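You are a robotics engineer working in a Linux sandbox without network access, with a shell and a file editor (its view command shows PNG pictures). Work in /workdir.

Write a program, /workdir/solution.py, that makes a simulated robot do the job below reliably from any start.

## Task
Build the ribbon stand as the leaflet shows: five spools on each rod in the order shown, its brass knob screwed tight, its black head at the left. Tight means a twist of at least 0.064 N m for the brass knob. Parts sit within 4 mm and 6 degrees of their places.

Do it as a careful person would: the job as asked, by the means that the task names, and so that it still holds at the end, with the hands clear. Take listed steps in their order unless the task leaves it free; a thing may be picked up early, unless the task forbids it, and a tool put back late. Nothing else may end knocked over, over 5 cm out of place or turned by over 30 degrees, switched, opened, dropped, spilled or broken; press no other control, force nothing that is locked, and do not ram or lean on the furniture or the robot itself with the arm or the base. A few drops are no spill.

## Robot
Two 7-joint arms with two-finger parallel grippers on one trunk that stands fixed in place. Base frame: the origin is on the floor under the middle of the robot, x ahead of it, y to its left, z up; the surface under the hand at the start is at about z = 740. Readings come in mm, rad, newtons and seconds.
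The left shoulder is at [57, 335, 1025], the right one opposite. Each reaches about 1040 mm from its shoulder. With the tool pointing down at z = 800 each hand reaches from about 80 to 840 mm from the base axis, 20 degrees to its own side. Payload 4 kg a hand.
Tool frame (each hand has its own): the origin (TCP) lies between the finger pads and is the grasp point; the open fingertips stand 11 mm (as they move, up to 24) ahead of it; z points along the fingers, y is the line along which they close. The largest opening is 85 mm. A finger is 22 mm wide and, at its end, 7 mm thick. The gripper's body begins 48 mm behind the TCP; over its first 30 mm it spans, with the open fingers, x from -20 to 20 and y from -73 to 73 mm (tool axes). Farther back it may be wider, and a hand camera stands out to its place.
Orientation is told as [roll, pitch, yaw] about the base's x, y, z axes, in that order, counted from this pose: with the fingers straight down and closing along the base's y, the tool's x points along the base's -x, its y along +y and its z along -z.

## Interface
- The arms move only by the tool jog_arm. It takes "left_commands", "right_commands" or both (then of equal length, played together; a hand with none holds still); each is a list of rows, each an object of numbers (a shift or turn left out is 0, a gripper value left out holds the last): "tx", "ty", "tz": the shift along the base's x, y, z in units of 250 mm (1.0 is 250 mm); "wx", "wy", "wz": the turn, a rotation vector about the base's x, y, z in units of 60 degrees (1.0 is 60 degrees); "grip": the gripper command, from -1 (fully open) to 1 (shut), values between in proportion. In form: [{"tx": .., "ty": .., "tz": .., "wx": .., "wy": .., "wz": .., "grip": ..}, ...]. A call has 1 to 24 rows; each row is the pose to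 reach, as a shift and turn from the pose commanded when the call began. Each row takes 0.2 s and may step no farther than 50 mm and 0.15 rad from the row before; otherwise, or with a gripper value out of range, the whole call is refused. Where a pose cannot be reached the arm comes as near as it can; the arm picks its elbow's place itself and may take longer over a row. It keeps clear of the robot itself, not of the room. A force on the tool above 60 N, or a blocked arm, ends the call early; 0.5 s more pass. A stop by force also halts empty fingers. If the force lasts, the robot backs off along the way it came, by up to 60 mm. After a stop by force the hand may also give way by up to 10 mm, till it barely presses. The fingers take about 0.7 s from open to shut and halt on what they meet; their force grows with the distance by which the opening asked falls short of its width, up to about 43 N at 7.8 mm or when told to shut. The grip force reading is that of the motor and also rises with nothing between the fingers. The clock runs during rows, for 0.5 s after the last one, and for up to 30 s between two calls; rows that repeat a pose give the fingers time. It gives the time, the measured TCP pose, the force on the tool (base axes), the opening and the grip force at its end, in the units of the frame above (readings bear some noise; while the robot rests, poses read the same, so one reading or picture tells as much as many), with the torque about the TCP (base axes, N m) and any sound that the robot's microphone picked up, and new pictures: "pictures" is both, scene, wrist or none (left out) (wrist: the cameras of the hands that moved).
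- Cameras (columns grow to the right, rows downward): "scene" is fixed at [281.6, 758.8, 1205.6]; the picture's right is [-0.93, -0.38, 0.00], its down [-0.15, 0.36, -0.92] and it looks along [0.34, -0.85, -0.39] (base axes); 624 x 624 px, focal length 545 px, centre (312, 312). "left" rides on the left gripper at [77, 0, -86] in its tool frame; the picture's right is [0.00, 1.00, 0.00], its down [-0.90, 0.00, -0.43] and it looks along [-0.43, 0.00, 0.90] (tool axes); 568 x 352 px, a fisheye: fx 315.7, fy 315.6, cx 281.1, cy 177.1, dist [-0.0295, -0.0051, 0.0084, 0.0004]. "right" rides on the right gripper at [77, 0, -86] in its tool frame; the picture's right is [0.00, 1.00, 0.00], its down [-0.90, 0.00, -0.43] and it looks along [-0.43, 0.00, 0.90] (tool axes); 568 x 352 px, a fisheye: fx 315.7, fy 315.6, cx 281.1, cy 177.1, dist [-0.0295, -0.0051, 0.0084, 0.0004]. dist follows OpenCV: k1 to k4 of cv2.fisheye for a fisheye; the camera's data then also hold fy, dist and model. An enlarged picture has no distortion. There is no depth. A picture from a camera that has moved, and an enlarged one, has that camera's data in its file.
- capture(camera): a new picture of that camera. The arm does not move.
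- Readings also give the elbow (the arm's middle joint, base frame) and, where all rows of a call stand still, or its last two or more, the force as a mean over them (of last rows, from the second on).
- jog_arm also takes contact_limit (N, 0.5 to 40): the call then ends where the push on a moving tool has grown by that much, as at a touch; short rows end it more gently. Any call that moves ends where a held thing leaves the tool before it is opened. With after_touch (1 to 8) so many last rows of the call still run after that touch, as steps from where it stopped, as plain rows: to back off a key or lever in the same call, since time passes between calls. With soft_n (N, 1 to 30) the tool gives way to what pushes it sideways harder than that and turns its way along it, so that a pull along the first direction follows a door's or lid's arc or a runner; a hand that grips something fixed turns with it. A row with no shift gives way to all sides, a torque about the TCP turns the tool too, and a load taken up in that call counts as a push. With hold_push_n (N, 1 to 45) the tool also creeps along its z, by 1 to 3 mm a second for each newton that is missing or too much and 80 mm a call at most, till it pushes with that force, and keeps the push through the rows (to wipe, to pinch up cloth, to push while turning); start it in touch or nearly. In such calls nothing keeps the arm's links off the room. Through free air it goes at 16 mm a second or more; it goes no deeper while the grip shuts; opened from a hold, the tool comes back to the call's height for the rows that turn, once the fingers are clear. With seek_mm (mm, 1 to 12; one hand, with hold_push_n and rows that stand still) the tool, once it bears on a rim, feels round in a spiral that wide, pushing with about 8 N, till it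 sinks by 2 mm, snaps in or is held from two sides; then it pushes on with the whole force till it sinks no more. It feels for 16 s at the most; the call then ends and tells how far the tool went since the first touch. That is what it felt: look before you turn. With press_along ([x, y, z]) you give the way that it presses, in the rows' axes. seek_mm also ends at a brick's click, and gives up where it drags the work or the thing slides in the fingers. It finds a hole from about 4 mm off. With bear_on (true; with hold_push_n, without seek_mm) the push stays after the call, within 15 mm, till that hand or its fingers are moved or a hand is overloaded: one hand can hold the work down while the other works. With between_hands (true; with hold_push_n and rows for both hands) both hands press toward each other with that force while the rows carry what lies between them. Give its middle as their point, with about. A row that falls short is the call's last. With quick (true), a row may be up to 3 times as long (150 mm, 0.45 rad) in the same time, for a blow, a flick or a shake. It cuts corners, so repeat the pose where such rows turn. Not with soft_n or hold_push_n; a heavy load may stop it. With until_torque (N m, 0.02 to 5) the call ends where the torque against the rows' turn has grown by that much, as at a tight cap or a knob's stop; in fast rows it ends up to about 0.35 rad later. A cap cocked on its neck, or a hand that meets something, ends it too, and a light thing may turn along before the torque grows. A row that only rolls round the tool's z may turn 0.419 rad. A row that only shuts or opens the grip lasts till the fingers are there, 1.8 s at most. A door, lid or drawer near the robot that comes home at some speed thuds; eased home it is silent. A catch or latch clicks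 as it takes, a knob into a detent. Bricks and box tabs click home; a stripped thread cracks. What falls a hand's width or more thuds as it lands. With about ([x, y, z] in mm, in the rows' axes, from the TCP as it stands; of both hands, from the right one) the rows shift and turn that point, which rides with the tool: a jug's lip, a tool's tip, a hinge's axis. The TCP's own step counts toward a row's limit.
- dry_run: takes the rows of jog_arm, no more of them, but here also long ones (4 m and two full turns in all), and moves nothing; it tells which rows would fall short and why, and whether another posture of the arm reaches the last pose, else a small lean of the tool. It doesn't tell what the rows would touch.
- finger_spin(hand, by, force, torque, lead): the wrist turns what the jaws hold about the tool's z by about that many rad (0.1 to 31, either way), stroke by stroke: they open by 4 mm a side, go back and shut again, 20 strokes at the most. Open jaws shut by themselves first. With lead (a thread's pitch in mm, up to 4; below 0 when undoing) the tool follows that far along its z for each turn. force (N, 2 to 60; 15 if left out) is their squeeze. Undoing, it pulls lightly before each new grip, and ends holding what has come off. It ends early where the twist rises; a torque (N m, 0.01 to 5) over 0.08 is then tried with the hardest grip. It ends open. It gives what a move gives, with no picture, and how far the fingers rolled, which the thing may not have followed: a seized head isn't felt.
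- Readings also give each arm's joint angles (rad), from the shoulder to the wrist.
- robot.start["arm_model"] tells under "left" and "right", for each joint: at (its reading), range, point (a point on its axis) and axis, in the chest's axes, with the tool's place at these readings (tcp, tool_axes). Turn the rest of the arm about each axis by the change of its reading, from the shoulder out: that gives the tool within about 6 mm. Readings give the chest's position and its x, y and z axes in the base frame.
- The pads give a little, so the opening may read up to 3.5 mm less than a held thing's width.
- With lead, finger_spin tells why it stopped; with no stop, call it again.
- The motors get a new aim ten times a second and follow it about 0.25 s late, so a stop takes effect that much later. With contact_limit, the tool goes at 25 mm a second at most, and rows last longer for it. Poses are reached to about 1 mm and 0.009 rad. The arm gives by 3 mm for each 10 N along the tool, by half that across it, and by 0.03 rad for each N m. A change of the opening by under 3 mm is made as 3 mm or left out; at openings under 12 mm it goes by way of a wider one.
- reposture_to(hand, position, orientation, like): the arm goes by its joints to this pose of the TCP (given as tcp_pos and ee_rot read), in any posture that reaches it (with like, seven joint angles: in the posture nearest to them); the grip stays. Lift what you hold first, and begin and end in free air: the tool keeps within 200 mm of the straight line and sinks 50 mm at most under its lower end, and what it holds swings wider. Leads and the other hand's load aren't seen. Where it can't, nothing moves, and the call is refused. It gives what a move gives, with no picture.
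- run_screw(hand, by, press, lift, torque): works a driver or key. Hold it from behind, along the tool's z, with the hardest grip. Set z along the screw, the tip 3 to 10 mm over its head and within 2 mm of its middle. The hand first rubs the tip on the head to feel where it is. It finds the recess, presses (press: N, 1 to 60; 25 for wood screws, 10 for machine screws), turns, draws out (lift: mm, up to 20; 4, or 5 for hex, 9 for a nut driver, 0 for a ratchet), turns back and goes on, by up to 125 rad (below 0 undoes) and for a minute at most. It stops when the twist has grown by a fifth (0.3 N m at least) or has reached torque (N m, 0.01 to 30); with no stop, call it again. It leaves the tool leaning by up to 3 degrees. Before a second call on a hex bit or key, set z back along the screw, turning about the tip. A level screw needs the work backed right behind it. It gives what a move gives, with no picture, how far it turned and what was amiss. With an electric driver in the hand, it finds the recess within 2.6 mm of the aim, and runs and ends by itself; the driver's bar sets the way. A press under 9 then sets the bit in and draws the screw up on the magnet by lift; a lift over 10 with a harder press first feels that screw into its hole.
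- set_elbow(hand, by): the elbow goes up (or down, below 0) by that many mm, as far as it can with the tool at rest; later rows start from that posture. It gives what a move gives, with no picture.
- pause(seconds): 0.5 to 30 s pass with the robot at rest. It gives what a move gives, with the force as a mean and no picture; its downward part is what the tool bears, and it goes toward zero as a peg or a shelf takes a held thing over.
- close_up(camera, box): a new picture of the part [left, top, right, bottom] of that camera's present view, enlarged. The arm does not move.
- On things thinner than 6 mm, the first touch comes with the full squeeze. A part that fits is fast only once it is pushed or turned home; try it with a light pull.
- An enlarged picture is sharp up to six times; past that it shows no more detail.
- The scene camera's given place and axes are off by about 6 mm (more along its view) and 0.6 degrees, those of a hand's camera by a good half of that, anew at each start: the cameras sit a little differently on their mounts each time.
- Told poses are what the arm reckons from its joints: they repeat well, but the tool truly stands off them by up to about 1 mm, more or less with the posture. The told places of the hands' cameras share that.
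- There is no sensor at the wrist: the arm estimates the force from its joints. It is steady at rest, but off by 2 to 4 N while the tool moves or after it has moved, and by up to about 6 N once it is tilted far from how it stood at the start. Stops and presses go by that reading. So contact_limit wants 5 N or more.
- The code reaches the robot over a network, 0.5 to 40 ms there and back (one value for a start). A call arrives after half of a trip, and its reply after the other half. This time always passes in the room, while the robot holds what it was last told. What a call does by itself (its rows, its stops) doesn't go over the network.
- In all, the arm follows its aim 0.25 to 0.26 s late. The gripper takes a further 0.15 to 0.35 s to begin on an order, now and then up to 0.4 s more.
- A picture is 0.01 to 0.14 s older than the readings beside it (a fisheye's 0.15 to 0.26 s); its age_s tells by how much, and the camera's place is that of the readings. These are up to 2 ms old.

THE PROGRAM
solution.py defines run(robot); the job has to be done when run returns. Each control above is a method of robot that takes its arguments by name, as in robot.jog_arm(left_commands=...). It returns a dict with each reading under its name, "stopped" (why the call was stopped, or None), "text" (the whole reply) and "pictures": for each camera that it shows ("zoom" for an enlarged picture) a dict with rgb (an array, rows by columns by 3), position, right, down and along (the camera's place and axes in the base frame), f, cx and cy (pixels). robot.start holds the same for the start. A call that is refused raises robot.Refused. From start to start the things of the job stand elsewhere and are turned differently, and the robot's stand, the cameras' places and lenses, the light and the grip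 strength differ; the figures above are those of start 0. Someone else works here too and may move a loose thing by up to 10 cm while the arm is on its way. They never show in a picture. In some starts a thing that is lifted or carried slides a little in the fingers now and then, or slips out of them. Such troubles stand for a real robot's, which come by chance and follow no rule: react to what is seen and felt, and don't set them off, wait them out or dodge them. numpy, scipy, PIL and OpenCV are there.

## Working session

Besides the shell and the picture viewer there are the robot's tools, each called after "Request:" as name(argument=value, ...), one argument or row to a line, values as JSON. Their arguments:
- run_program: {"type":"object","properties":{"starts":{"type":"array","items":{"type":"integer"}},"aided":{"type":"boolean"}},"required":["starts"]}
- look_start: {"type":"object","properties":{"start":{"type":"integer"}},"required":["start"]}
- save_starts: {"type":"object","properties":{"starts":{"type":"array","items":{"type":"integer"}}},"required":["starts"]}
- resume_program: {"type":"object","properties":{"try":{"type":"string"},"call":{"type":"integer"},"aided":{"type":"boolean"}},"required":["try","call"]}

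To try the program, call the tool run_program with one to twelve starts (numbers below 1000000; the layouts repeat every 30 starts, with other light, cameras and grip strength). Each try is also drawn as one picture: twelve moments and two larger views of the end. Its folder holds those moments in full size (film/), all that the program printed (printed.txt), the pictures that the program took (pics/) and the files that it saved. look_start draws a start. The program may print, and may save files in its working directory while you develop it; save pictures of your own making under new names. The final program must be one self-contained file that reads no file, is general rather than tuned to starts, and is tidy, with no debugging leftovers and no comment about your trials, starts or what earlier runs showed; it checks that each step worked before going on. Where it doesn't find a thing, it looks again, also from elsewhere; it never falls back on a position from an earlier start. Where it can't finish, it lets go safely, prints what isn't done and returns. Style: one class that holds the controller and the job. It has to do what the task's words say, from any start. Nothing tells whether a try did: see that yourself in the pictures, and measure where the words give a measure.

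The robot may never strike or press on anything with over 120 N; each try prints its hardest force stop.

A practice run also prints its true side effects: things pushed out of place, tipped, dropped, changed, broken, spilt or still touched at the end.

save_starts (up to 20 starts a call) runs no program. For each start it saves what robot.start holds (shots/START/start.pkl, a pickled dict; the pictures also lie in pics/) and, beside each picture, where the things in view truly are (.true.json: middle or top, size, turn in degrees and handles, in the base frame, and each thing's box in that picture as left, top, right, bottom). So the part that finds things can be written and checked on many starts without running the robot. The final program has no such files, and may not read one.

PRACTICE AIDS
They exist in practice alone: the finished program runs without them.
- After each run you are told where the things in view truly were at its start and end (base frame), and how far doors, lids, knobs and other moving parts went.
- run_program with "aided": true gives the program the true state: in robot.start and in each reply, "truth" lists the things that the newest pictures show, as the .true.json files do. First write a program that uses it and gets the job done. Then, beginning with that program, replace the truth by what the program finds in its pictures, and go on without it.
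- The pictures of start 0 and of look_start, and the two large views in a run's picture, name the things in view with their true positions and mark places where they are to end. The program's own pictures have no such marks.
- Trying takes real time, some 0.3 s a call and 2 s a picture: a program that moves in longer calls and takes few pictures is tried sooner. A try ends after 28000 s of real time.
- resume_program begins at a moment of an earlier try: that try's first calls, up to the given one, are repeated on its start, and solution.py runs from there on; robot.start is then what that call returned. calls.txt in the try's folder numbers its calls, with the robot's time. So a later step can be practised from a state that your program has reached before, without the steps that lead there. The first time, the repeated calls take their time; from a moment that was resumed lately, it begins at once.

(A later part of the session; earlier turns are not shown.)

View /workdir/v/a.png

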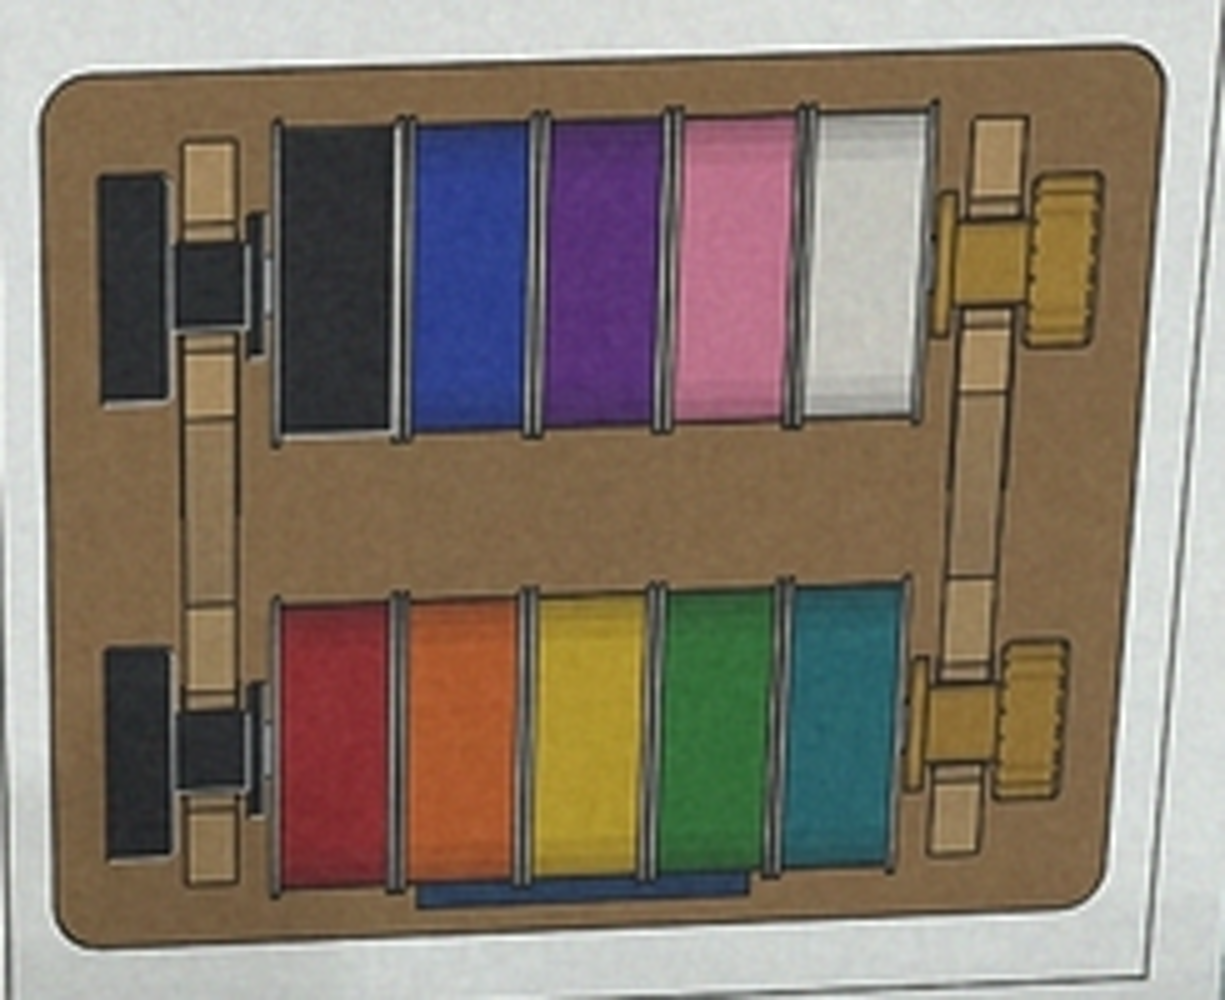

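```bash
cd /workdir; ls; wc -l src/*.py; cat src/00_head.py
```

```text
build.py
core.py
dev.py
e1.py
e10.py
e11.py
e12.py
e2.py
e3.py
e4.py
e5.py
e6.py
e7.py
e8.py
e9.py
kin0.py
lg.py
lib0.py
mont.py
off.py
pics
plotl.py
rect.py
runs
s1.py
shots
shp.py
solution.py
src
src_v1
src_v2
start0
t.py
t1.py
t10.py
t11.py
t12.py
t13.py
t2.py
t3.py
t4.py
t5.py
t6.py
t7.py
t8.py
t9.py
truth.py
v
  399 src/00_head.py
  151 src/10_eyes.py
  118 src/12_find.py
  127 src/15_arms.py
   85 src/20_plan.py
  366 src/30_job.py
 1246 total
"""Builds the ribbon stand of the leaflet: two panels, two rods with five spools each, two knobs.

Lengths are in mm and poses are 4 x 4 matrices in the robot's base frame. A round part has its
origin in the middle of its underside and z along its axis. The base has its origin in the middle
of its top, x to the right and y to the rear; a panel has the same axes, with its origin between
the shoulders that rest on the base.
"""
from functools import lru_cache
from itertools import product
from types import SimpleNamespace

import cv2
import numpy as np
from scipy.ndimage import map_coordinates
from scipy.optimize import least_squares
from scipy.spatial.transform import Rotation

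TABLE = 740.0
BENCH = ((330, 930), (-680, 620))
UP = np.array([0.0, 0.0, 1.0])
SIDE = {"left": 1, "right": -1}
UPPER_ARM, FOREARM, HAND = 421.0, 314.0, 310.0

# The leaflet: for each rod its name, the height and depth of its notches, and its spools from the head on.
ROWS = [("front", (-40, 51), ("red", "orange", "yellow", "green", "teal")),
        ("rear", (40, 106), ("black", "blue", "purple", "pink", "white"))]

# Colours of the ribbons, as multiples of the mat's red, green and blue.
RIBBONS = {
    "red": (1.22, 0.42, 0.45), "orange": (1.34, 0.86, 0.54), "yellow": (1.32, 1.18, 0.56),
    "green": (0.54, 0.94, 0.53), "teal": (0.39, 0.88, 0.95), "black": (0.41, 0.39, 0.41),
    "blue": (0.46, 0.57, 1.12), "purple": (0.82, 0.46, 1.02), "pink": (1.32, 0.97, 1.15),
    "white": (1.33, 1.28, 1.35),
}


# ---- Poses

def pose(p=(0, 0, 0), turn=(0, 0, 0)):
    T = np.eye(4)
    T[:3, :3], T[:3, 3] = Rotation.from_rotvec(turn).as_matrix(), p
    return T


def yawed(x, y, z, yaw):
    return pose((x, y, z), (0, 0, yaw))


def aimed(p, tilt, bearing=0.0):
    """The tool at p, pointing down and tilted by so many degrees toward the bearing, where its camera is."""
    return yawed(*p, bearing) @ pose(turn=(0, -np.radians(tilt), 0)) @ pose(turn=(np.pi, 0, 0))


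def raised(T, height):
    return pose(height * UP) @ T


def drawn_back(T, distance):
    return T @ pose(-distance * UP)


def shifted(T, frame, step):
    """T after a shift and turn, given as six numbers in the axes of a frame."""
    return frame @ pose(step[:3], step[3:]) @ inverse(frame) @ T


def apply(T, points):
    return np.asarray(points, float) @ np.swapaxes(T[..., :3, :3], -1, -2) + (
        T[:3, 3] if T.ndim == 2 else T[..., None, :3, 3])


def inverse(T):
    return np.linalg.inv(T)


def turn_between(A, B):
    return Rotation.from_matrix(B[:3, :3] @ A[:3, :3].T).as_rotvec()


def length(v):
    return np.linalg.norm(v, axis=-1)


def apart(A, B):
    return length(A[..., :3, 3] - B[..., :3, 3])


def unit(v):
    return v / np.maximum(length(v), 1e-9)[..., None]


def heading(v):
    return np.arctan2(v[..., 1], v[..., 0])


def wrap(angle):
    return (angle + np.pi) % (2 * np.pi) - np.pi


def straight(A, B, pitch=40.0):
    """Poses on the straight way from A to B, without A."""
    turn = turn_between(A, B)
    count = int(max(apart(A, B) / pitch, length(turn) / 0.13)) + 1
    return [pose(A[:3, 3] + s * (B - A)[:3, 3], s * turn) @ pose(-A[:3, 3]) @ A
            for s in np.arange(1, count + 1) / count]


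# ---- Shapes
# A solid is (pose, half sizes, round). An edge sample is (point, tangent, two directions that have to face
# the camera for it to show, by how much); a flank sample is (point on a cylinder's axis, axis, a radius).

def circle(radius, count=24):
    a = np.arange(count) * 2 * np.pi / count
    return radius * np.c_[np.cos(a), np.sin(a), 0 * a]


def rings(radii, z):
    return np.concatenate([circle(r, 16) + z * UP for r in radii])


def grid(xs, ys, zs=0.0):
    return np.stack(np.meshgrid(xs, ys, zs, indexing="ij"), -1).reshape(-1, 3).astype(float)


def box(xs, ys, zs):
    span = np.array([xs, ys, zs], float)
    return pose(span.mean(1)), np.ptp(span, axis=1) / 2, False


def drum(radius, low, high):
    return box((-radius, radius), (-radius, radius), (low, high))[:2] + (True,)


def placed(T, solids):
    return [(T @ P, half, is_round) for P, half, is_round in solids]


def gap(solids, points, beyond=30.0):
    """Distance from each point to the nearest solid, below zero inside it, and no more than beyond."""
    flat = points.reshape(-1, 3)
    least = np.full(len(flat), beyond)
    x, y, z = np.ascontiguousarray(flat.T)
    for T, half, is_round in solids:
        mid, span = T[:3, 3], np.abs(T[:3, :3]) @ half + beyond
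        near = np.flatnonzero(z < mid[2] + span[2])
        near = near[(np.abs(x[near] - mid[0]) < span[0]) & (np.abs(y[near] - mid[1]) < span[1])]
        if len(near):
            q = np.abs((flat[near] - mid) @ T[:3, :3])
            q = np.c_[length(q[:, :2]), q[:, 2]] - half[1:] if is_round else q - half
            least[near] = np.minimum(least[near], length(np.maximum(q, 0)) + np.minimum(q.max(1), 0))
    return least.reshape(points.shape[:-1])


def skin(solids, pitch=11.0):
    """Points all over the surface of these solids."""
    points = []
    for T, half, is_round in solids:
        lattice = grid(*[np.linspace(-1, 1, int(2 * h / pitch) + 2) for h in half])
        lattice = lattice[np.abs(lattice).max(1) == 1]
        if is_round:
            lattice[:, :2] = unit(lattice[:, :2]) * np.abs(lattice[:, :2]).max(1, keepdims=True)
        points.append(apply(T, lattice * half))
    return np.concatenate(points)


def edge(points, tangents, first, second, margin=0.0):
    return np.stack(np.broadcast_arrays(points, tangents, first, second, margin * UP), 1)


def ring(radius, z, face, side=0, count=32):
    """A circle seen from above (face 1) or below (-1): its near side (1), its far side (-1) or all of it."""
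    out = circle(1, count)
    return edge(radius * out + z * UP, np.cross(UP, out), face * UP, side * out if side else face * UP, 0.2 * (not side))


def rim(radius, z, face, count=32):
    """The end of a cylinder, where it forms the outline."""
    return np.concatenate([ring(radius, z, face, -1, count), ring(radius, z, -face, 1, count)])


def line(a, b, first, second=None, pitch=4.0, inset=1.5):
    """A straight marking on a face, or the corner between two faces, given by their normals."""
    a, b = np.array(a, float), np.array(b, float)
    along = np.linspace(inset, length(b - a) - inset, max(2, int(length(b - a) / pitch)))
    looks = [(first, first, 0.2)] if second is None else [(first, -second), (-first, second), (first, second, 0.35)]
    return np.concatenate([edge(a + along[:, None] * unit(b - a), unit(b - a), *look) for look in looks])


def rectangle(x, y, half_x, half_y, z=0.0, face=1, wall=False, inset=1.5):
    corners = np.array([(1, -1, 0), (1, 1, 0), (-1, 1, 0), (-1, -1, 0)]) * (half_x, half_y, 0) + (x, y, z)
    return np.concatenate([line(a, b, face * UP, np.cross(unit(b - a), UP) if wall else None, inset=inset)
                           for a, b in zip(corners, np.roll(corners, -1, 0))])


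def shape(solids, edges=(), flanks=()):
    return SimpleNamespace(
        solids=solids, edges=np.concatenate([np.zeros((0, 5, 3)), *edges]),
        flanks=np.reshape([[z * UP, UP, (radius, 0, 0)] for radius, low, high, pitch in flanks
                           for z in np.arange(low, high, pitch)], (-1, 3, 3)))


def part(kind, name, T, *parts):
    """A thing of the job: its pose (None while it is missing), where it may be then, and what is mounted on it."""
    return SimpleNamespace(kind=kind, name=name, T=T, guesses=[], parts=list(parts))


def capped(thing):
    return any(mounted.kind == "knob" for mounted in thing.parts)


def shape_of(thing):
    """A thing's shape, with all that is mounted on it. Under a knob the spools have play, so their edges don't count."""
    own = SHAPES["white spool" if thing.name == "white" else thing.kind]
    whole = SimpleNamespace(**vars(own))
    for mounted in thing.parts:
        inner = shape_of(mounted)
        whole.solids = whole.solids + placed(mounted.T, inner.solids)
        for name in () if mounted.kind == "spool" and capped(thing) else ("edges", "flanks"):
            samples = getattr(inner, name) @ mounted.T[:3, :3].T
            samples[:, 0] += mounted.T[:3, 3]
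            setattr(whole, name, np.concatenate([getattr(whole, name), samples]))
    return whole


def panel_shape():
    right = np.array([1.0, 0, 0])
    corners = np.array([(0, y, z) for y, z in (
        (-64, 0), (-64, 69), (-50.5, 69), (-47.5, 65), (-47.5, 44), (-32.5, 44), (-32.5, 65), (-29.5, 69),
        (-13.5, 69), (18, 123), (29.5, 123), (32.5, 119), (32.5, 99), (47.5, 99), (47.5, 119), (50.5, 123),
        (64, 123), (64, 0))])
    normals = np.cross(right, unit(np.diff(corners, axis=0)))
    faces = [line(a + 4.5 * s * right, b + 4.5 * s * right, s * right, n)
             for a, b, n in zip(corners, corners[1:], normals) for s in (-1, 1)]
    across = [line(c - 4.5 * right, c + 4.5 * right, m, n, pitch=1.5)
              for c, m, n in zip(corners[1:], normals, normals[1:])]
    blocks = [box((-4.5, 4.5), ys, zs) for ys, zs in (
        ((-64, 64), (0, 44)), ((-64, -48.5), (0, 69)), ((-31.5, 64), (0, 69)), ((18, 64), (0, 99)),
        ((18, 31.5), (0, 123)), ((48.5, 64), (0, 123)), ((-48, 48), (-16, 0)))]
    slope = pose((0, 14.3, 89), (-0.528, 0, 0)), np.array([4.5, 14, 31]), False
    return shape(blocks + [slope], faces + across)


def finger_edges(s):
    seen = unit(np.array([1, -0.3 * s, -1]))
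    return [line((x, s * y, -25), (x, s * y, 5), seen, pitch=2) for x, y in ((-11, 42.6), (11, 44), (11, 49.1))] + [
        line((-6, s * 42.6, 10.5), (6, s * 42.6, 10.5), seen, pitch=1),
        line((10.3, s * 43.1, 7.9), (10.3, s * 48.6, 7.9), seen, pitch=0.5, inset=0.5)]


def hand_solids(opening):
    """Body, camera, wrist and then the fingers with their linkage, in the tool's frame."""
    tip, w = 24 - 13 * (opening / 85) ** 2.6, opening / 2
    solids = [box((-22, 22), (-42, 42), (-130, -55)), box((-56, -20), (-25, 25), (-112, -68)),
              box((20, 105), (-20, 20), (-125, -88)), box((20, 95), (-48, 48), (-175, -135)),
              drum(47, -360, -130)]
    for s in (-1, 1):
        solids += [box((-11, 11), (s * w, s * (w + 7)), (tip - 38, tip)),
                   box((-9, 9), (s * (w + 5), s * (w + 13)), (tip - 40, tip - 14)),
                   box((-14, 14), (s * (w + 2), s * (w + 24)), (tip - 62, tip - 40)),
                   box((-20, 20), (s * 10, s * (56 + opening / 5)), (-100, tip - 60))]
    return solids


@lru_cache(maxsize=None)
def hand_skin(opening):
    solids = hand_solids(opening)
    points = skin(solids)
    return points[gap(solids, points) > -1]


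SLOTS = [(x, y, half) for x in (-67, 67) for y, half in ((25, 23.5), (-38, 10.5))]
SPOOL_ENDS = [ring(r, 11 + 11 * f, f, side, count) for f in (1, -1) for r, side, count in ((26.8, -1, 32), (6, 0, 16))]
SHAPES = {
    "spool": shape([drum(26, 0, 22)], SPOOL_ENDS + [
        ring(r, 11 + z * f, f, side, count) for f in (1, -1)
        for r, z, side, count in ((21.6, 11, 0, 32), (10.9, 11, 0, 20), (26.9, 9.7, 1, 32), (25.8, -9.4, 1, 32))],
        [(26, 5, 19, 6)]),
    "white spool": shape([drum(26, 0, 22)], SPOOL_ENDS + [ring(26.8, 11 - 11 * f, f, 1) for f in (1, -1)]),
    "knob": shape([drum(12, 0, 3), drum(7, 3, 16), drum(13.8, 16, 27), drum(12.5, 27, 28)],
                  [rim(13.3, 27.7, 1), rim(13.7, 16, -1), rim(12, 3, 1), rim(11.8, 0, -1)], [(7, 5, 15, 3), (13.9, 17, 27, 2)]),
    "rod": shape([drum(19, 0, 12), drum(7, 12, 25), drum(12, 25, 28), drum(5, 28, 142), drum(3, 142, 152)],
                 [rim(18.7, 11.5, 1), rim(18.8, 0, -1), rim(2.1, 152, 1, 12)],
                 [(19, 2, 11, 2), (5, 30, 140, 4), (2.9, 143, 150, 1.5)]),
    "base": shape([box((-95, 95), (-75, 75), (-18, 0))],
                  [rectangle(x, y, 5, half) for x, y, half in SLOTS]
                  + [rectangle(0, -62.3, 30, 8), rectangle(0, 0, 95, 75, inset=10),
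                     rectangle(0, 0, 95, 75, -18, -1, wall=True, inset=10)]),
    "panel": panel_shape(),
    "groove": shape([box((-19, 19), (-60, 60), (-22, 8))]),
    "fingers": shape([], finger_edges(-1) + finger_edges(1)),
}


# ---- Looks

def ramp(value, low, high):
    return np.clip((value - low) / (high - low), 0, 1)


def trait(name, colours):
    red, blue = colours[..., 0], colours[..., 2]
    warmth = (red - blue) / (red + blue + 0.1)
    if name == "light":
        return np.minimum(colours.min(-1), 1.4)
    if name == "dark":
        return ramp(colours.max(-1), 0.8, 0.6) * ramp(np.abs(warmth), 0.2, 0.1)
    if name == "brass":
        return np.maximum(ramp(warmth, 0.04, 0.12), ramp(colours.min(-1), 1.15, 1.25))
    return ramp(warmth, -0.05, -0.2) if name == "blue" else ramp(warmth, 0.05, 0.13)


def on_panel(points, xs=(0,)):
    return np.array([(x, y, z + 22) for x in xs for y, z in points], float)


PANEL_WOOD = [(56, 116), (24, 116), (58, 92), (38, 92), (10, 92), (-22, 62), (-56, 62), (0, 62), (30, 62), (58, 62)]
PANEL_AIR = [(-12, 92), (-35, 92), (-58, 92), (0, 116), (-25, 116), (-56, 116), (74, 116), (74, 62), (-74, 62)]

# How each part can lie: its pose over the table, whether its yaw shows, the least score of a find, and the
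# marks that it is found by, as (trait, weight, points over the table).
LIES = {
    "base": [(pose(18 * UP), True, 0.9, [
        ("wood", 1, np.r_[grid([-84, -45, 0, 45, 84], [-40, 0, 35, 66], 18), grid([-84, -50, 50, 84], [-66], 18)]),
        ("wood", -0.7, np.r_[grid([-106, 106], [-60, -20, 20, 60], 18), grid([-80, -30, 30, 80], [-86, 86], 18)]),
        ("dark", 0.3, grid([-67, 67], [-38, 10, 25, 40], 18)),
        ("blue", 0.6, grid([-26, -13, 0, 13, 26], [-62], 18))])],
    "panel": [(pose(22 * UP), True, 0.7, [
        ("solid wood", 1, on_panel(PANEL_WOOD)), ("solid wood", -0.5, on_panel(PANEL_WOOD, (-16, 16))),
        ("solid wood", -0.5, on_panel(PANEL_AIR)), ("dark", 0.8, grid([-13, 13], [-50, -25, 0, 25, 50], 30)),
        ("dark", -0.4, grid([-13, 13], [-72, 72], 30))])],
    "spool": [(pose(), False, 0.4, [("light", 1, rings([8.3], 22)), ("light", -1, rings([0, 2.5], 22)),
                                    ("light", 0.5, rings([24], 22)), ("light", -0.5, rings([31], 22))])],
    "rod": [(pose(), False, 0.35, [("dark", 1, rings([11, 16], 10)), ("dark", -1, rings([24, 29], 10))])],
    "knob": [(pose(), False, 0.45, [("brass", 1, rings([4, 10], 28)), ("brass", -1, rings([22, 27], 28))])],
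}


# ---- Grasps

def grasp(tool, width, opening, run_in, cost=0.0):
    """The tool's pose on a part, the width that it grips, its opening before and the length of its approach."""
    return SimpleNamespace(tool=tool, width=width, opening=opening, run_in=run_in, cost=cost)


GRASPS = {
    "spool": [grasp(aimed((-4, 0, 25), 42), 53, 72, 55)],
    "knob": [grasp(aimed((0, 0, 32), 0), 27.5, 45, 40)],
    "panel": [grasp(aimed((0, 15, 91), tilt, np.pi / 2), 9, 30, 60, abs(tilt - 10) / 100)
              for tilt in range(-30, 51, 10)],
    "rod": [grasp(aimed((0, 0, 164), 0), 6, 30, 30), grasp(aimed((-8, 0, 166), 30), 6, 30, 30)],
    "loaded rod": [grasp(aimed((-4, 0, 90), tilt), 53, 72, 55, abs(tilt - 70) / 100) for tilt in (60, 70, 80, 88)],
    "base": [grasp(aimed((x, 25 - s * tilt / 4, 19 + tilt / 10), tilt, s * np.pi / 2), 23, 30, 40)
             for x in (-85.3, 85.3) for s in (-1, 1) for tilt in (0, 20)],
}

# The poses, in a part's own frame, in which it looks the same.
SPINS = np.array([yawed(0, 0, 0, np.radians(a)) for a in range(0, 360, 10)])
TURNS = {"spool": np.r_[SPINS, pose(22 * UP, (np.pi, 0, 0)) @ SPINS], "knob": SPINS, "rod": SPINS,
         "panel": SPINS[:1], "base": SPINS[:1]}

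# Tool poses from which a hand camera has a good view of the origin.
LOOKOUTS = np.r_[SPINS @ aimed((-20, 0, 230), 10), SPINS @ aimed((-130, 0, 230), 40)]
CAMERA = np.array([[77.0, 0, -86]])
PARKED = {hand: aimed((480, 520 * side, TABLE + 270), 10) for hand, side in SIDE.items()}


class RibbonStand:
    """The controller of both arms and their cameras, and the job."""

    class Setback(Exception):
        """A step didn't go as it should."""

    def __init__(self, robot):
        self.robot = robot
        self.reading = robot.start
        chest = pose(robot.start["chest position"])
        chest[:3, :3] = np.transpose(robot.start["chest axes"])
        self.shoulder = {hand: apply(chest, (60, 335 * side, 0)) for hand, side in SIDE.items()}
        self.mount = {hand: pose() for hand in SIDE}
        self.mat = {}
        names = [("base", "base"), *[(kind, kind) for kind in ("panel", "rod", "knob")] * 2,
                 *[("spool", colour) for colour in RIBBONS]]
        self.things = [part(kind, name, None) for kind, name in names]
        self.base, self.rod = self.things[0], None
        self.hand = "left"
        self.held = None

    def tool(self, hand):
        T = pose(self.reading[hand + "_tcp_pos"])
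        T[:3, :3] = Rotation.from_euler("xyz", self.reading[hand + "_ee_rot"]).as_matrix() * (-1, 1, -1)
        return T

    def opening(self, hand):
        return self.reading[hand + "_width"]

    def solids(self, *left_out):
        """All that is known to stand on the table."""
        return [solid for thing in self.things if thing.T is not None and not any(thing is t for t in left_out)
                for solid in placed(thing.T, shape_of(thing).solids)]
```

```bash
cd /workdir; cat src/10_eyes.py; cat src/12_find.py
```

```text
    # ---- Cameras

    def view(self, hand):
        """A hand camera's newest picture, with the fingers in front of it and its colours relative to the mat."""
        picture = self.reading["pictures"][hand]
        told = pose(picture["position"])
        told[:3, :3] = np.transpose([picture["right"], picture["down"], picture["along"]])
        view = SimpleNamespace(hand=hand, told=told, lens=picture, rgb=picture["rgb"].astype(np.float32),
                               tool=self.tool(hand), fingers=placed(self.tool(hand), hand_solids(self.opening(hand))[5:]))
        view.blind = np.zeros(view.rgb.shape[:2], np.uint8)
        load = self.held.thing if self.held and hand == self.hand else None
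        for T, half, _ in view.fingers + (placed(load.T, shape_of(load).solids) if load else []):
            corners = apply(T, grid(*[(-h - 1, h + 1) for h in half]))
            cv2.fillConvexPoly(view.blind, cv2.convexHull(self.project(view, corners).astype(np.int32)), 1)
        seen = self.sample(view, grid(np.arange(350, 850, 8), np.arange(-560, 520, 8), TABLE))
        seen = seen[np.isfinite(seen[:, 0])]
        if hand in self.mat:
            seen = seen[np.abs(unit(seen) - unit(self.mat[hand])).max(1) < 0.03]
        mat = np.median(seen, axis=0) if len(seen) > 20 else self.mat.get(hand, np.full(3, 170.0))
        self.mat.setdefault(hand, mat)
        view.rgb /= mat.astype(np.float32)
        return view

    def camera(self, view):
        return view.told @ self.mount[view.hand]

    def project(self, view, points):
        T, lens = self.camera(view), view.lens
        v = (points - T[:3, 3]) @ T[:3, :3]
        r = np.maximum(length(v[..., :2]), 1e-6)
        angle = np.minimum(np.arctan2(r, v[..., 2]), 1.4)
        spread = angle * np.polyval([*lens["dist"][::-1], 1], angle ** 2)
        return v[..., :2] * (spread / r)[..., None] * (lens["f"], lens["fy"]) + (lens["cx"] - 0.5, lens["cy"] - 0.5)

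    @staticmethod
    def in_frame(view, pixels):
        return ((pixels > 2) & (pixels < np.array(view.blind.shape[::-1]) - 3)).all(-1)

    def sample(self, view, points):
        """The colours seen toward these points, NaN where the picture doesn't show them."""
        pixels = self.project(view, points)
        seen = self.in_frame(view, pixels)
        seen[seen] = view.blind[tuple(np.rint(pixels[seen]).astype(int).T[::-1])] == 0
        colours = np.full(points.shape, np.nan, np.float32)
        colours[seen] = self.colours(view, pixels[seen])
        return colours

    @staticmethod
    def colours(view, pixels):
        at = np.moveaxis(pixels[..., ::-1], -1, 0)
        return np.stack([map_coordinates(view.rgb[..., c], at, order=1, mode="nearest") for c in range(3)], -1)

    # ---- Fitting a part's edges to pictures

    def visible_edges(self, view, form, T, others):
        """Points and tangents, in the part's frame, of the outlines and markings that this view shows."""
        eye = apply(inverse(T), self.camera(view)[:3, 3])
        facing = np.einsum("nij,nj->in", form.edges[:, 2:4], unit(eye - form.edges[:, 0]))
        shows = facing.min(0) > length(form.edges[:, 4])
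        centre, axis, radius = form.flanks[:, 0], form.flanks[:, 1], length(form.flanks[:, 2])[:, None]
        aside = unit(np.cross(axis, eye - centre))
        away = np.cross(aside, axis)
        sine = np.minimum(radius / ((eye - centre) * away).sum(1, keepdims=True), 1)
        edges = np.concatenate([form.edges[shows, :2]] + [
            np.stack([centre + radius * (sine * away + s * np.sqrt(1 - sine ** 2) * aside), axis], 1) for s in (-1, 1)])
        sight = unit(eye - edges[:, 0])
        keep = (np.abs((edges[:, 1] * sight).sum(1)) < 0.985) & self.in_frame(view, self.project(view, apply(T, edges[:, 0])))
        edges, sight = edges[keep], sight[keep]
        steps = np.minimum(np.r_[2:40:2, 40:260:4], length(eye - edges[:, 0])[:, None] - 25)
        rays = edges[:, None, 0] + sight[:, None] * steps[..., None]
        keep = gap(form.solids, rays, 2.0).min(1) > -0.5
        keep &= gap(list(others) + view.fingers * bool(form.solids), apply(T, rays), 2.0).min(1) > 0.5
        return edges[keep]

    def combs(self, models, T, frame, steps, reach):
        """For each edge sample: the contrast on a line across it, how each step moves it there, its pixels per mm."""
        contrast, slope, scale = [], [], []
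        for view, model in models:
            points = model[:, 0]
            pixels = self.project(view, apply(T, points))
            along = unit(self.project(view, apply(T, points + 0.1 * model[:, 1])) - pixels)
            normal = along[:, ::-1] * (1, -1)
            comb = pixels[:, None] + np.arange(-reach - 0.75, reach + 0.8, 0.5)[:, None] * normal[:, None]
            colours = sum(self.colours(view, comb + s * along[:, None]) for s in (-0.6, 0.6)) / 2
            contrast.append(length(colours[:, 3:] - colours[:, :-3]))
            moved = self.project(view, apply(np.array([shifted(T, frame, 0.01 * step) for step in steps]), points))
            slope.append(100 * ((moved - pixels) * normal).sum(2).T)
            scale.append(view.lens["f"] / length(apply(T, points) - view.told[:3, 3]))
        return np.concatenate(contrast), np.concatenate(slope), np.concatenate(scale)

    @staticmethod
    def best_shift(contrast, slope, span):
        """Coarse search, over the three freedoms that show most, for the shift that meets the strongest edges."""
        moves = np.abs(slope).mean(0) * span
        tries = np.zeros((1, slope.shape[1]))
        for k in np.argsort(-moves)[:3]:
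            count = int(min(moves[k] * 1.5, 7))
            values = span * np.arange(-count, count + 1) / max(count, 1)
            tries = (tries[:, None] + values[:, None] * np.eye(slope.shape[1])[k]).reshape(-1, slope.shape[1])
        wide = 2 * int(moves.max() / 7) + 1
        contrast = cv2.blur(cv2.dilate(np.minimum(contrast, 0.35), np.ones((1, wide), np.uint8)), (3, 1))
        at = np.rint(2 * tries @ slope.T).astype(int) + contrast.shape[1] // 2
        inside = np.clip(at, 0, contrast.shape[1] - 1)
        met = contrast[np.arange(len(slope)), inside] * (at == inside)
        return tries[np.argmax(met.mean(1) * (1 - 0.03 * (tries ** 2).sum(1)))]

    def fit(self, views, form, T, slack, others=(), frame=None):
        """Moves a shape till its edges lie on those of the pictures.

        slack tells how far off the pose may be, in mm and rad along and about the axes of the frame, which are
        level if none is given. Returns the pose and the share of its visible edges that were found, which is NaN
        if too few are in view.
        """
        if frame is None:
            frame = pose(apply(T, np.mean(form.edges[:, 0], axis=0)))
        steps = np.diag(slack)[np.flatnonzero(slack)]
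        start, x = T, np.zeros(len(steps))
        for stage, (span, reach) in enumerate(((1, 40), (0.25, 12), (0, 3), (0, 2), (0, 2))):
            if stage in (0, 2):
                models = [(view, self.visible_edges(view, form, T, others)) for view in views]
                models = [(view, model) for view, model in models if len(model) > 10]
            if not models:
                return start, np.nan
            contrast, slope, scale = self.combs(models, T, frame, steps, reach)
            if span:
                x = x + self.best_shift(contrast, slope, span)
            else:
                peak = contrast[:, 1:-1].argmax(1) + 1
                before, top, after = (contrast[np.arange(len(peak)), peak + k] for k in (-1, 0, 1))
                found = (top >= before) & (top >= after) & (top > 0.07)
                miss = peak / 2 - reach + 0.25 * (before - after) / np.minimum(before - 2 * top + after, -1e-6) * found
                allowed, change = np.maximum(1 if len(views) == 1 else 1.4, 0.5 * scale), 0 * x
                for width in (2.0, 1.0, 0.6, 0.6):
                    weight = found * np.minimum(top / 0.2, 1) / (1 + ((miss - slope @ change) / allowed / width) ** 2) ** 2
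                    weighted = slope.T * weight / allowed ** 2
                    change = np.linalg.solve(weighted @ slope + np.eye(len(x)), weighted @ miss - x)
                x = x + change
            T = shifted(start, frame, x @ steps)
        return T, np.mean(found & (np.abs(miss - slope @ change) < allowed))

    def locate(self, views, thing, T, reach=7):
        """Fits a thing that rests near this pose. Its height is known, so a fitted one only takes up camera errors."""
        turns = thing.kind in ("base", "panel") or abs(T[2, 2]) < 0.9
        fitted, share = self.fit(views, shape_of(thing), T, (reach, reach, 1, 0, 0, 0.009 * reach * turns),
                                 self.solids(thing))
        return raised(fitted, T[2, 3] - fitted[2, 3]), share

    @staticmethod
    def best(fits):
        return max(fits, key=lambda fit: np.nan_to_num(fit[1]))

    # ---- Finding the parts

    def candidates(self, views, lie, area, count):
        """The poses in this area (x range, y range) that best meet the marks of a part that lies so."""
        rest, has_yaw, least, marks = lie
        cell = 3.0 if has_yaw else 2.0
        half = int(max(length(points[:, :2]).max() for _, _, points in marks) / cell) + 2
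        xs, ys = (np.arange(low - half * cell, high + half * cell, cell) for low, high in area)
        layers = {}
        for z in {z for _, _, points in marks for z in points[:, 2]}:
            colours = np.array([self.sample(view, grid(xs, ys, TABLE + z)) for view in views])
            seen = np.isfinite(colours[..., 0])
            for name in {name for name, _, points in marks if z in points[:, 2]}:
                shown = trait(name, colours)
                fused = (np.where(seen, shown, 1).min(0) if name == "solid wood"
                         else np.nansum(shown, axis=0) / np.maximum(seen.sum(0), 1))
                fused = np.where(seen.any(0), fused, 1.0 if name == "light" else 0.3)
                layers[name, z] = fused.reshape(len(xs), len(ys)).astype(np.float32)
        yaws = np.radians(np.arange(0, 360, 5)) if has_yaw else [0.0]
        scores = np.zeros((len(yaws), len(xs), len(ys)), np.float32)
        for score, yaw in zip(scores, yaws):
            kernels = {key: np.zeros((2 * half + 1, 2 * half + 1), np.float32) for key in layers}
            for name, weight, points in marks:
                cells = np.rint(apply(yawed(0, 0, 0, yaw), points)[:, :2] / cell).astype(int) + half
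                for (i, j), z in zip(cells, points[:, 2]):
                    kernels[name, z][i, j] += weight / len(points)
            score += sum(cv2.filter2D(layers[key], -1, kernels[key]) for key in layers)
        best = np.pad(scores.max(0)[half:-half, half:-half], half)
        found = []
        while len(found) < count and best.max() > least:
            i, j = np.unravel_index(best.argmax(), best.shape)
            found.append(yawed(xs[i], ys[j], TABLE, yaws[scores[:, i, j].argmax()]) @ rest)
            cv2.circle(best, (int(j), int(i)), int(24 / cell), 0, -1)
        return found

    def ribbon(self, views, T):
        """The name of the colour that a spool's upper face shows, or None if it doesn't look like a spool."""
        names, shades = list(RIBBONS), np.array(list(RIBBONS.values()))
        ring, rims = (np.concatenate([self.sample(view, apply(T, rings(radii, 22))) for view in views])
                      for radii in ([14, 18], [8.4, 24]))
        ring, rims = ring[np.isfinite(ring[:, 0])], rims[np.isfinite(rims[:, 0])]
        if min(len(ring), len(rims)) < 10:
            return None
        ring, rims = np.median(ring, axis=0), np.median(rims, axis=0)
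        if rims.min() < 0.75 or rims.min() < 0.72 * rims.max():
            return None
        misses = 3 * length(unit(shades) - unit(ring)) + 0.5 * np.abs(shades.mean(1) / 1.3 - ring.mean() / rims.mean())
        return names[misses.argmin()]

    def calibrate(self, views):
        """Finds how the hand cameras sit on their mounts: from spools and slots in several views, and the fingers."""
        sights, marks, far, near = [], [], [], []
        for view in views:
            for T in self.candidates([view], LIES["spool"][0], BENCH, 12):
                T, share = self.fit([view], SHAPES["spool"], T, (3, 3, 0, 0, 0, 0))
                if share > 0.7 and self.ribbon([view], T):
                    sights.append((view, apply(T, 22 * UP), 22))
        for T in self.candidates(views, LIES["base"][0], BENCH, 1):
            for view in views:
                seen, share = self.fit([view], SHAPES["base"], T, (8, 8, 4, 0, 0, 0.06))
                slots = apply(seen, [(x, y, 0) for x, y, _ in SLOTS])
                if share > 0.6:
                    sights += [(view, slot, 18) for slot in slots[np.isfinite(self.sample(view, slots)[:, 0])]]
        for view, point, height in sights:
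            same = [k for k, mark in enumerate(marks) if length(mark - point) < 20]
            if not same:
                marks.append(np.r_[point[:2], TABLE + height])
            far.append((view, same[0] if same else len(marks) - 1, self.project(view, point)))
        marks = np.reshape(marks, (-1, 3))

        def misses(x):
            self.mount = {hand: pose(3 * v[:3], 0.006 * v[3:]) for hand, v in zip(SIDE, np.split(x[:12], 2))}
            points = marks + np.c_[x[12:].reshape(-1, 2), np.zeros(len(marks))]
            return np.concatenate([x[:12]] + [2 * (self.project(view, points[k]) - pixel) for view, k, pixel in far]
                                  + [2 * (self.project(view, pads) - pixels).ravel() for view, pads, pixels in near])

        x = least_squares(misses, np.zeros(12 + 2 * len(marks)), loss="soft_l1").x
        misses(x)
        pads = grid([0], [-43, 43], [-20, 8])
        for view in views:
            T, share = self.fit([view], SHAPES["fingers"], view.tool, (3, 3, 3, 0, 0, 0), frame=view.tool)
            if share > 0.85:
                near.append((view, apply(view.tool, pads), self.project(view, apply(T, pads))))
        misses(least_squares(misses, x, loss="soft_l1").x)

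    @staticmethod
    def lies(thing):
        """How a thing may lie. A rod that stands with parts on it is known by the topmost of them."""
        if thing.kind == "rod" and thing.parts:
            top = thing.parts[-1]
            _, _, least, marks = LIES[top.kind][0]
            return [(pose(), False, 0.7 * least, [(name, weight, apply(top.T, at)) for name, weight, at in marks])]
        return [(rest, has_yaw, least * (0.5 if thing.parts else 1), marks) for rest, has_yaw, least, marks in LIES[thing.kind]]

    def missing(self):
        return [thing for thing in self.things if thing.T is None]

    def lose(self, thing, *guesses):
        thing.guesses, thing.T = [*guesses, thing.T], None

    def detect(self, views):
        """Gives each missing thing the pose at which these views show it best, if they do."""
        finds, spots = [], {}
        for thing in self.missing() if views else ():
            key = thing.kind, len(thing.parts)
            if key not in spots:
                count = 6 + 10 * (thing.kind in ("spool", "knob"))
                spots[key] = [T for lie in self.lies(thing) for T in self.candidates(views, lie, BENCH, count)]
            for T in thing.guesses[:-1] + spots[key]:
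                if thing.kind != "spool" or self.ribbon(views, T) == thing.name:
                    T, share = self.fit(views, shape_of(thing), T, (6, 6, 0, 0, 0, 0.1 * (thing.kind in ("base", "panel"))))
                    if share > (0.35 if thing.kind == "spool" else 0.5):
                        finds.append((share, thing, T))
        for _, thing, T in sorted(finds, key=lambda find: -find[0]):
            taken = [t for t in self.things if t.T is not None and t.kind != "groove"]
            if thing.T is None and all(apart(t.T, T) > 20 for t in taken):
                thing.T = T
```

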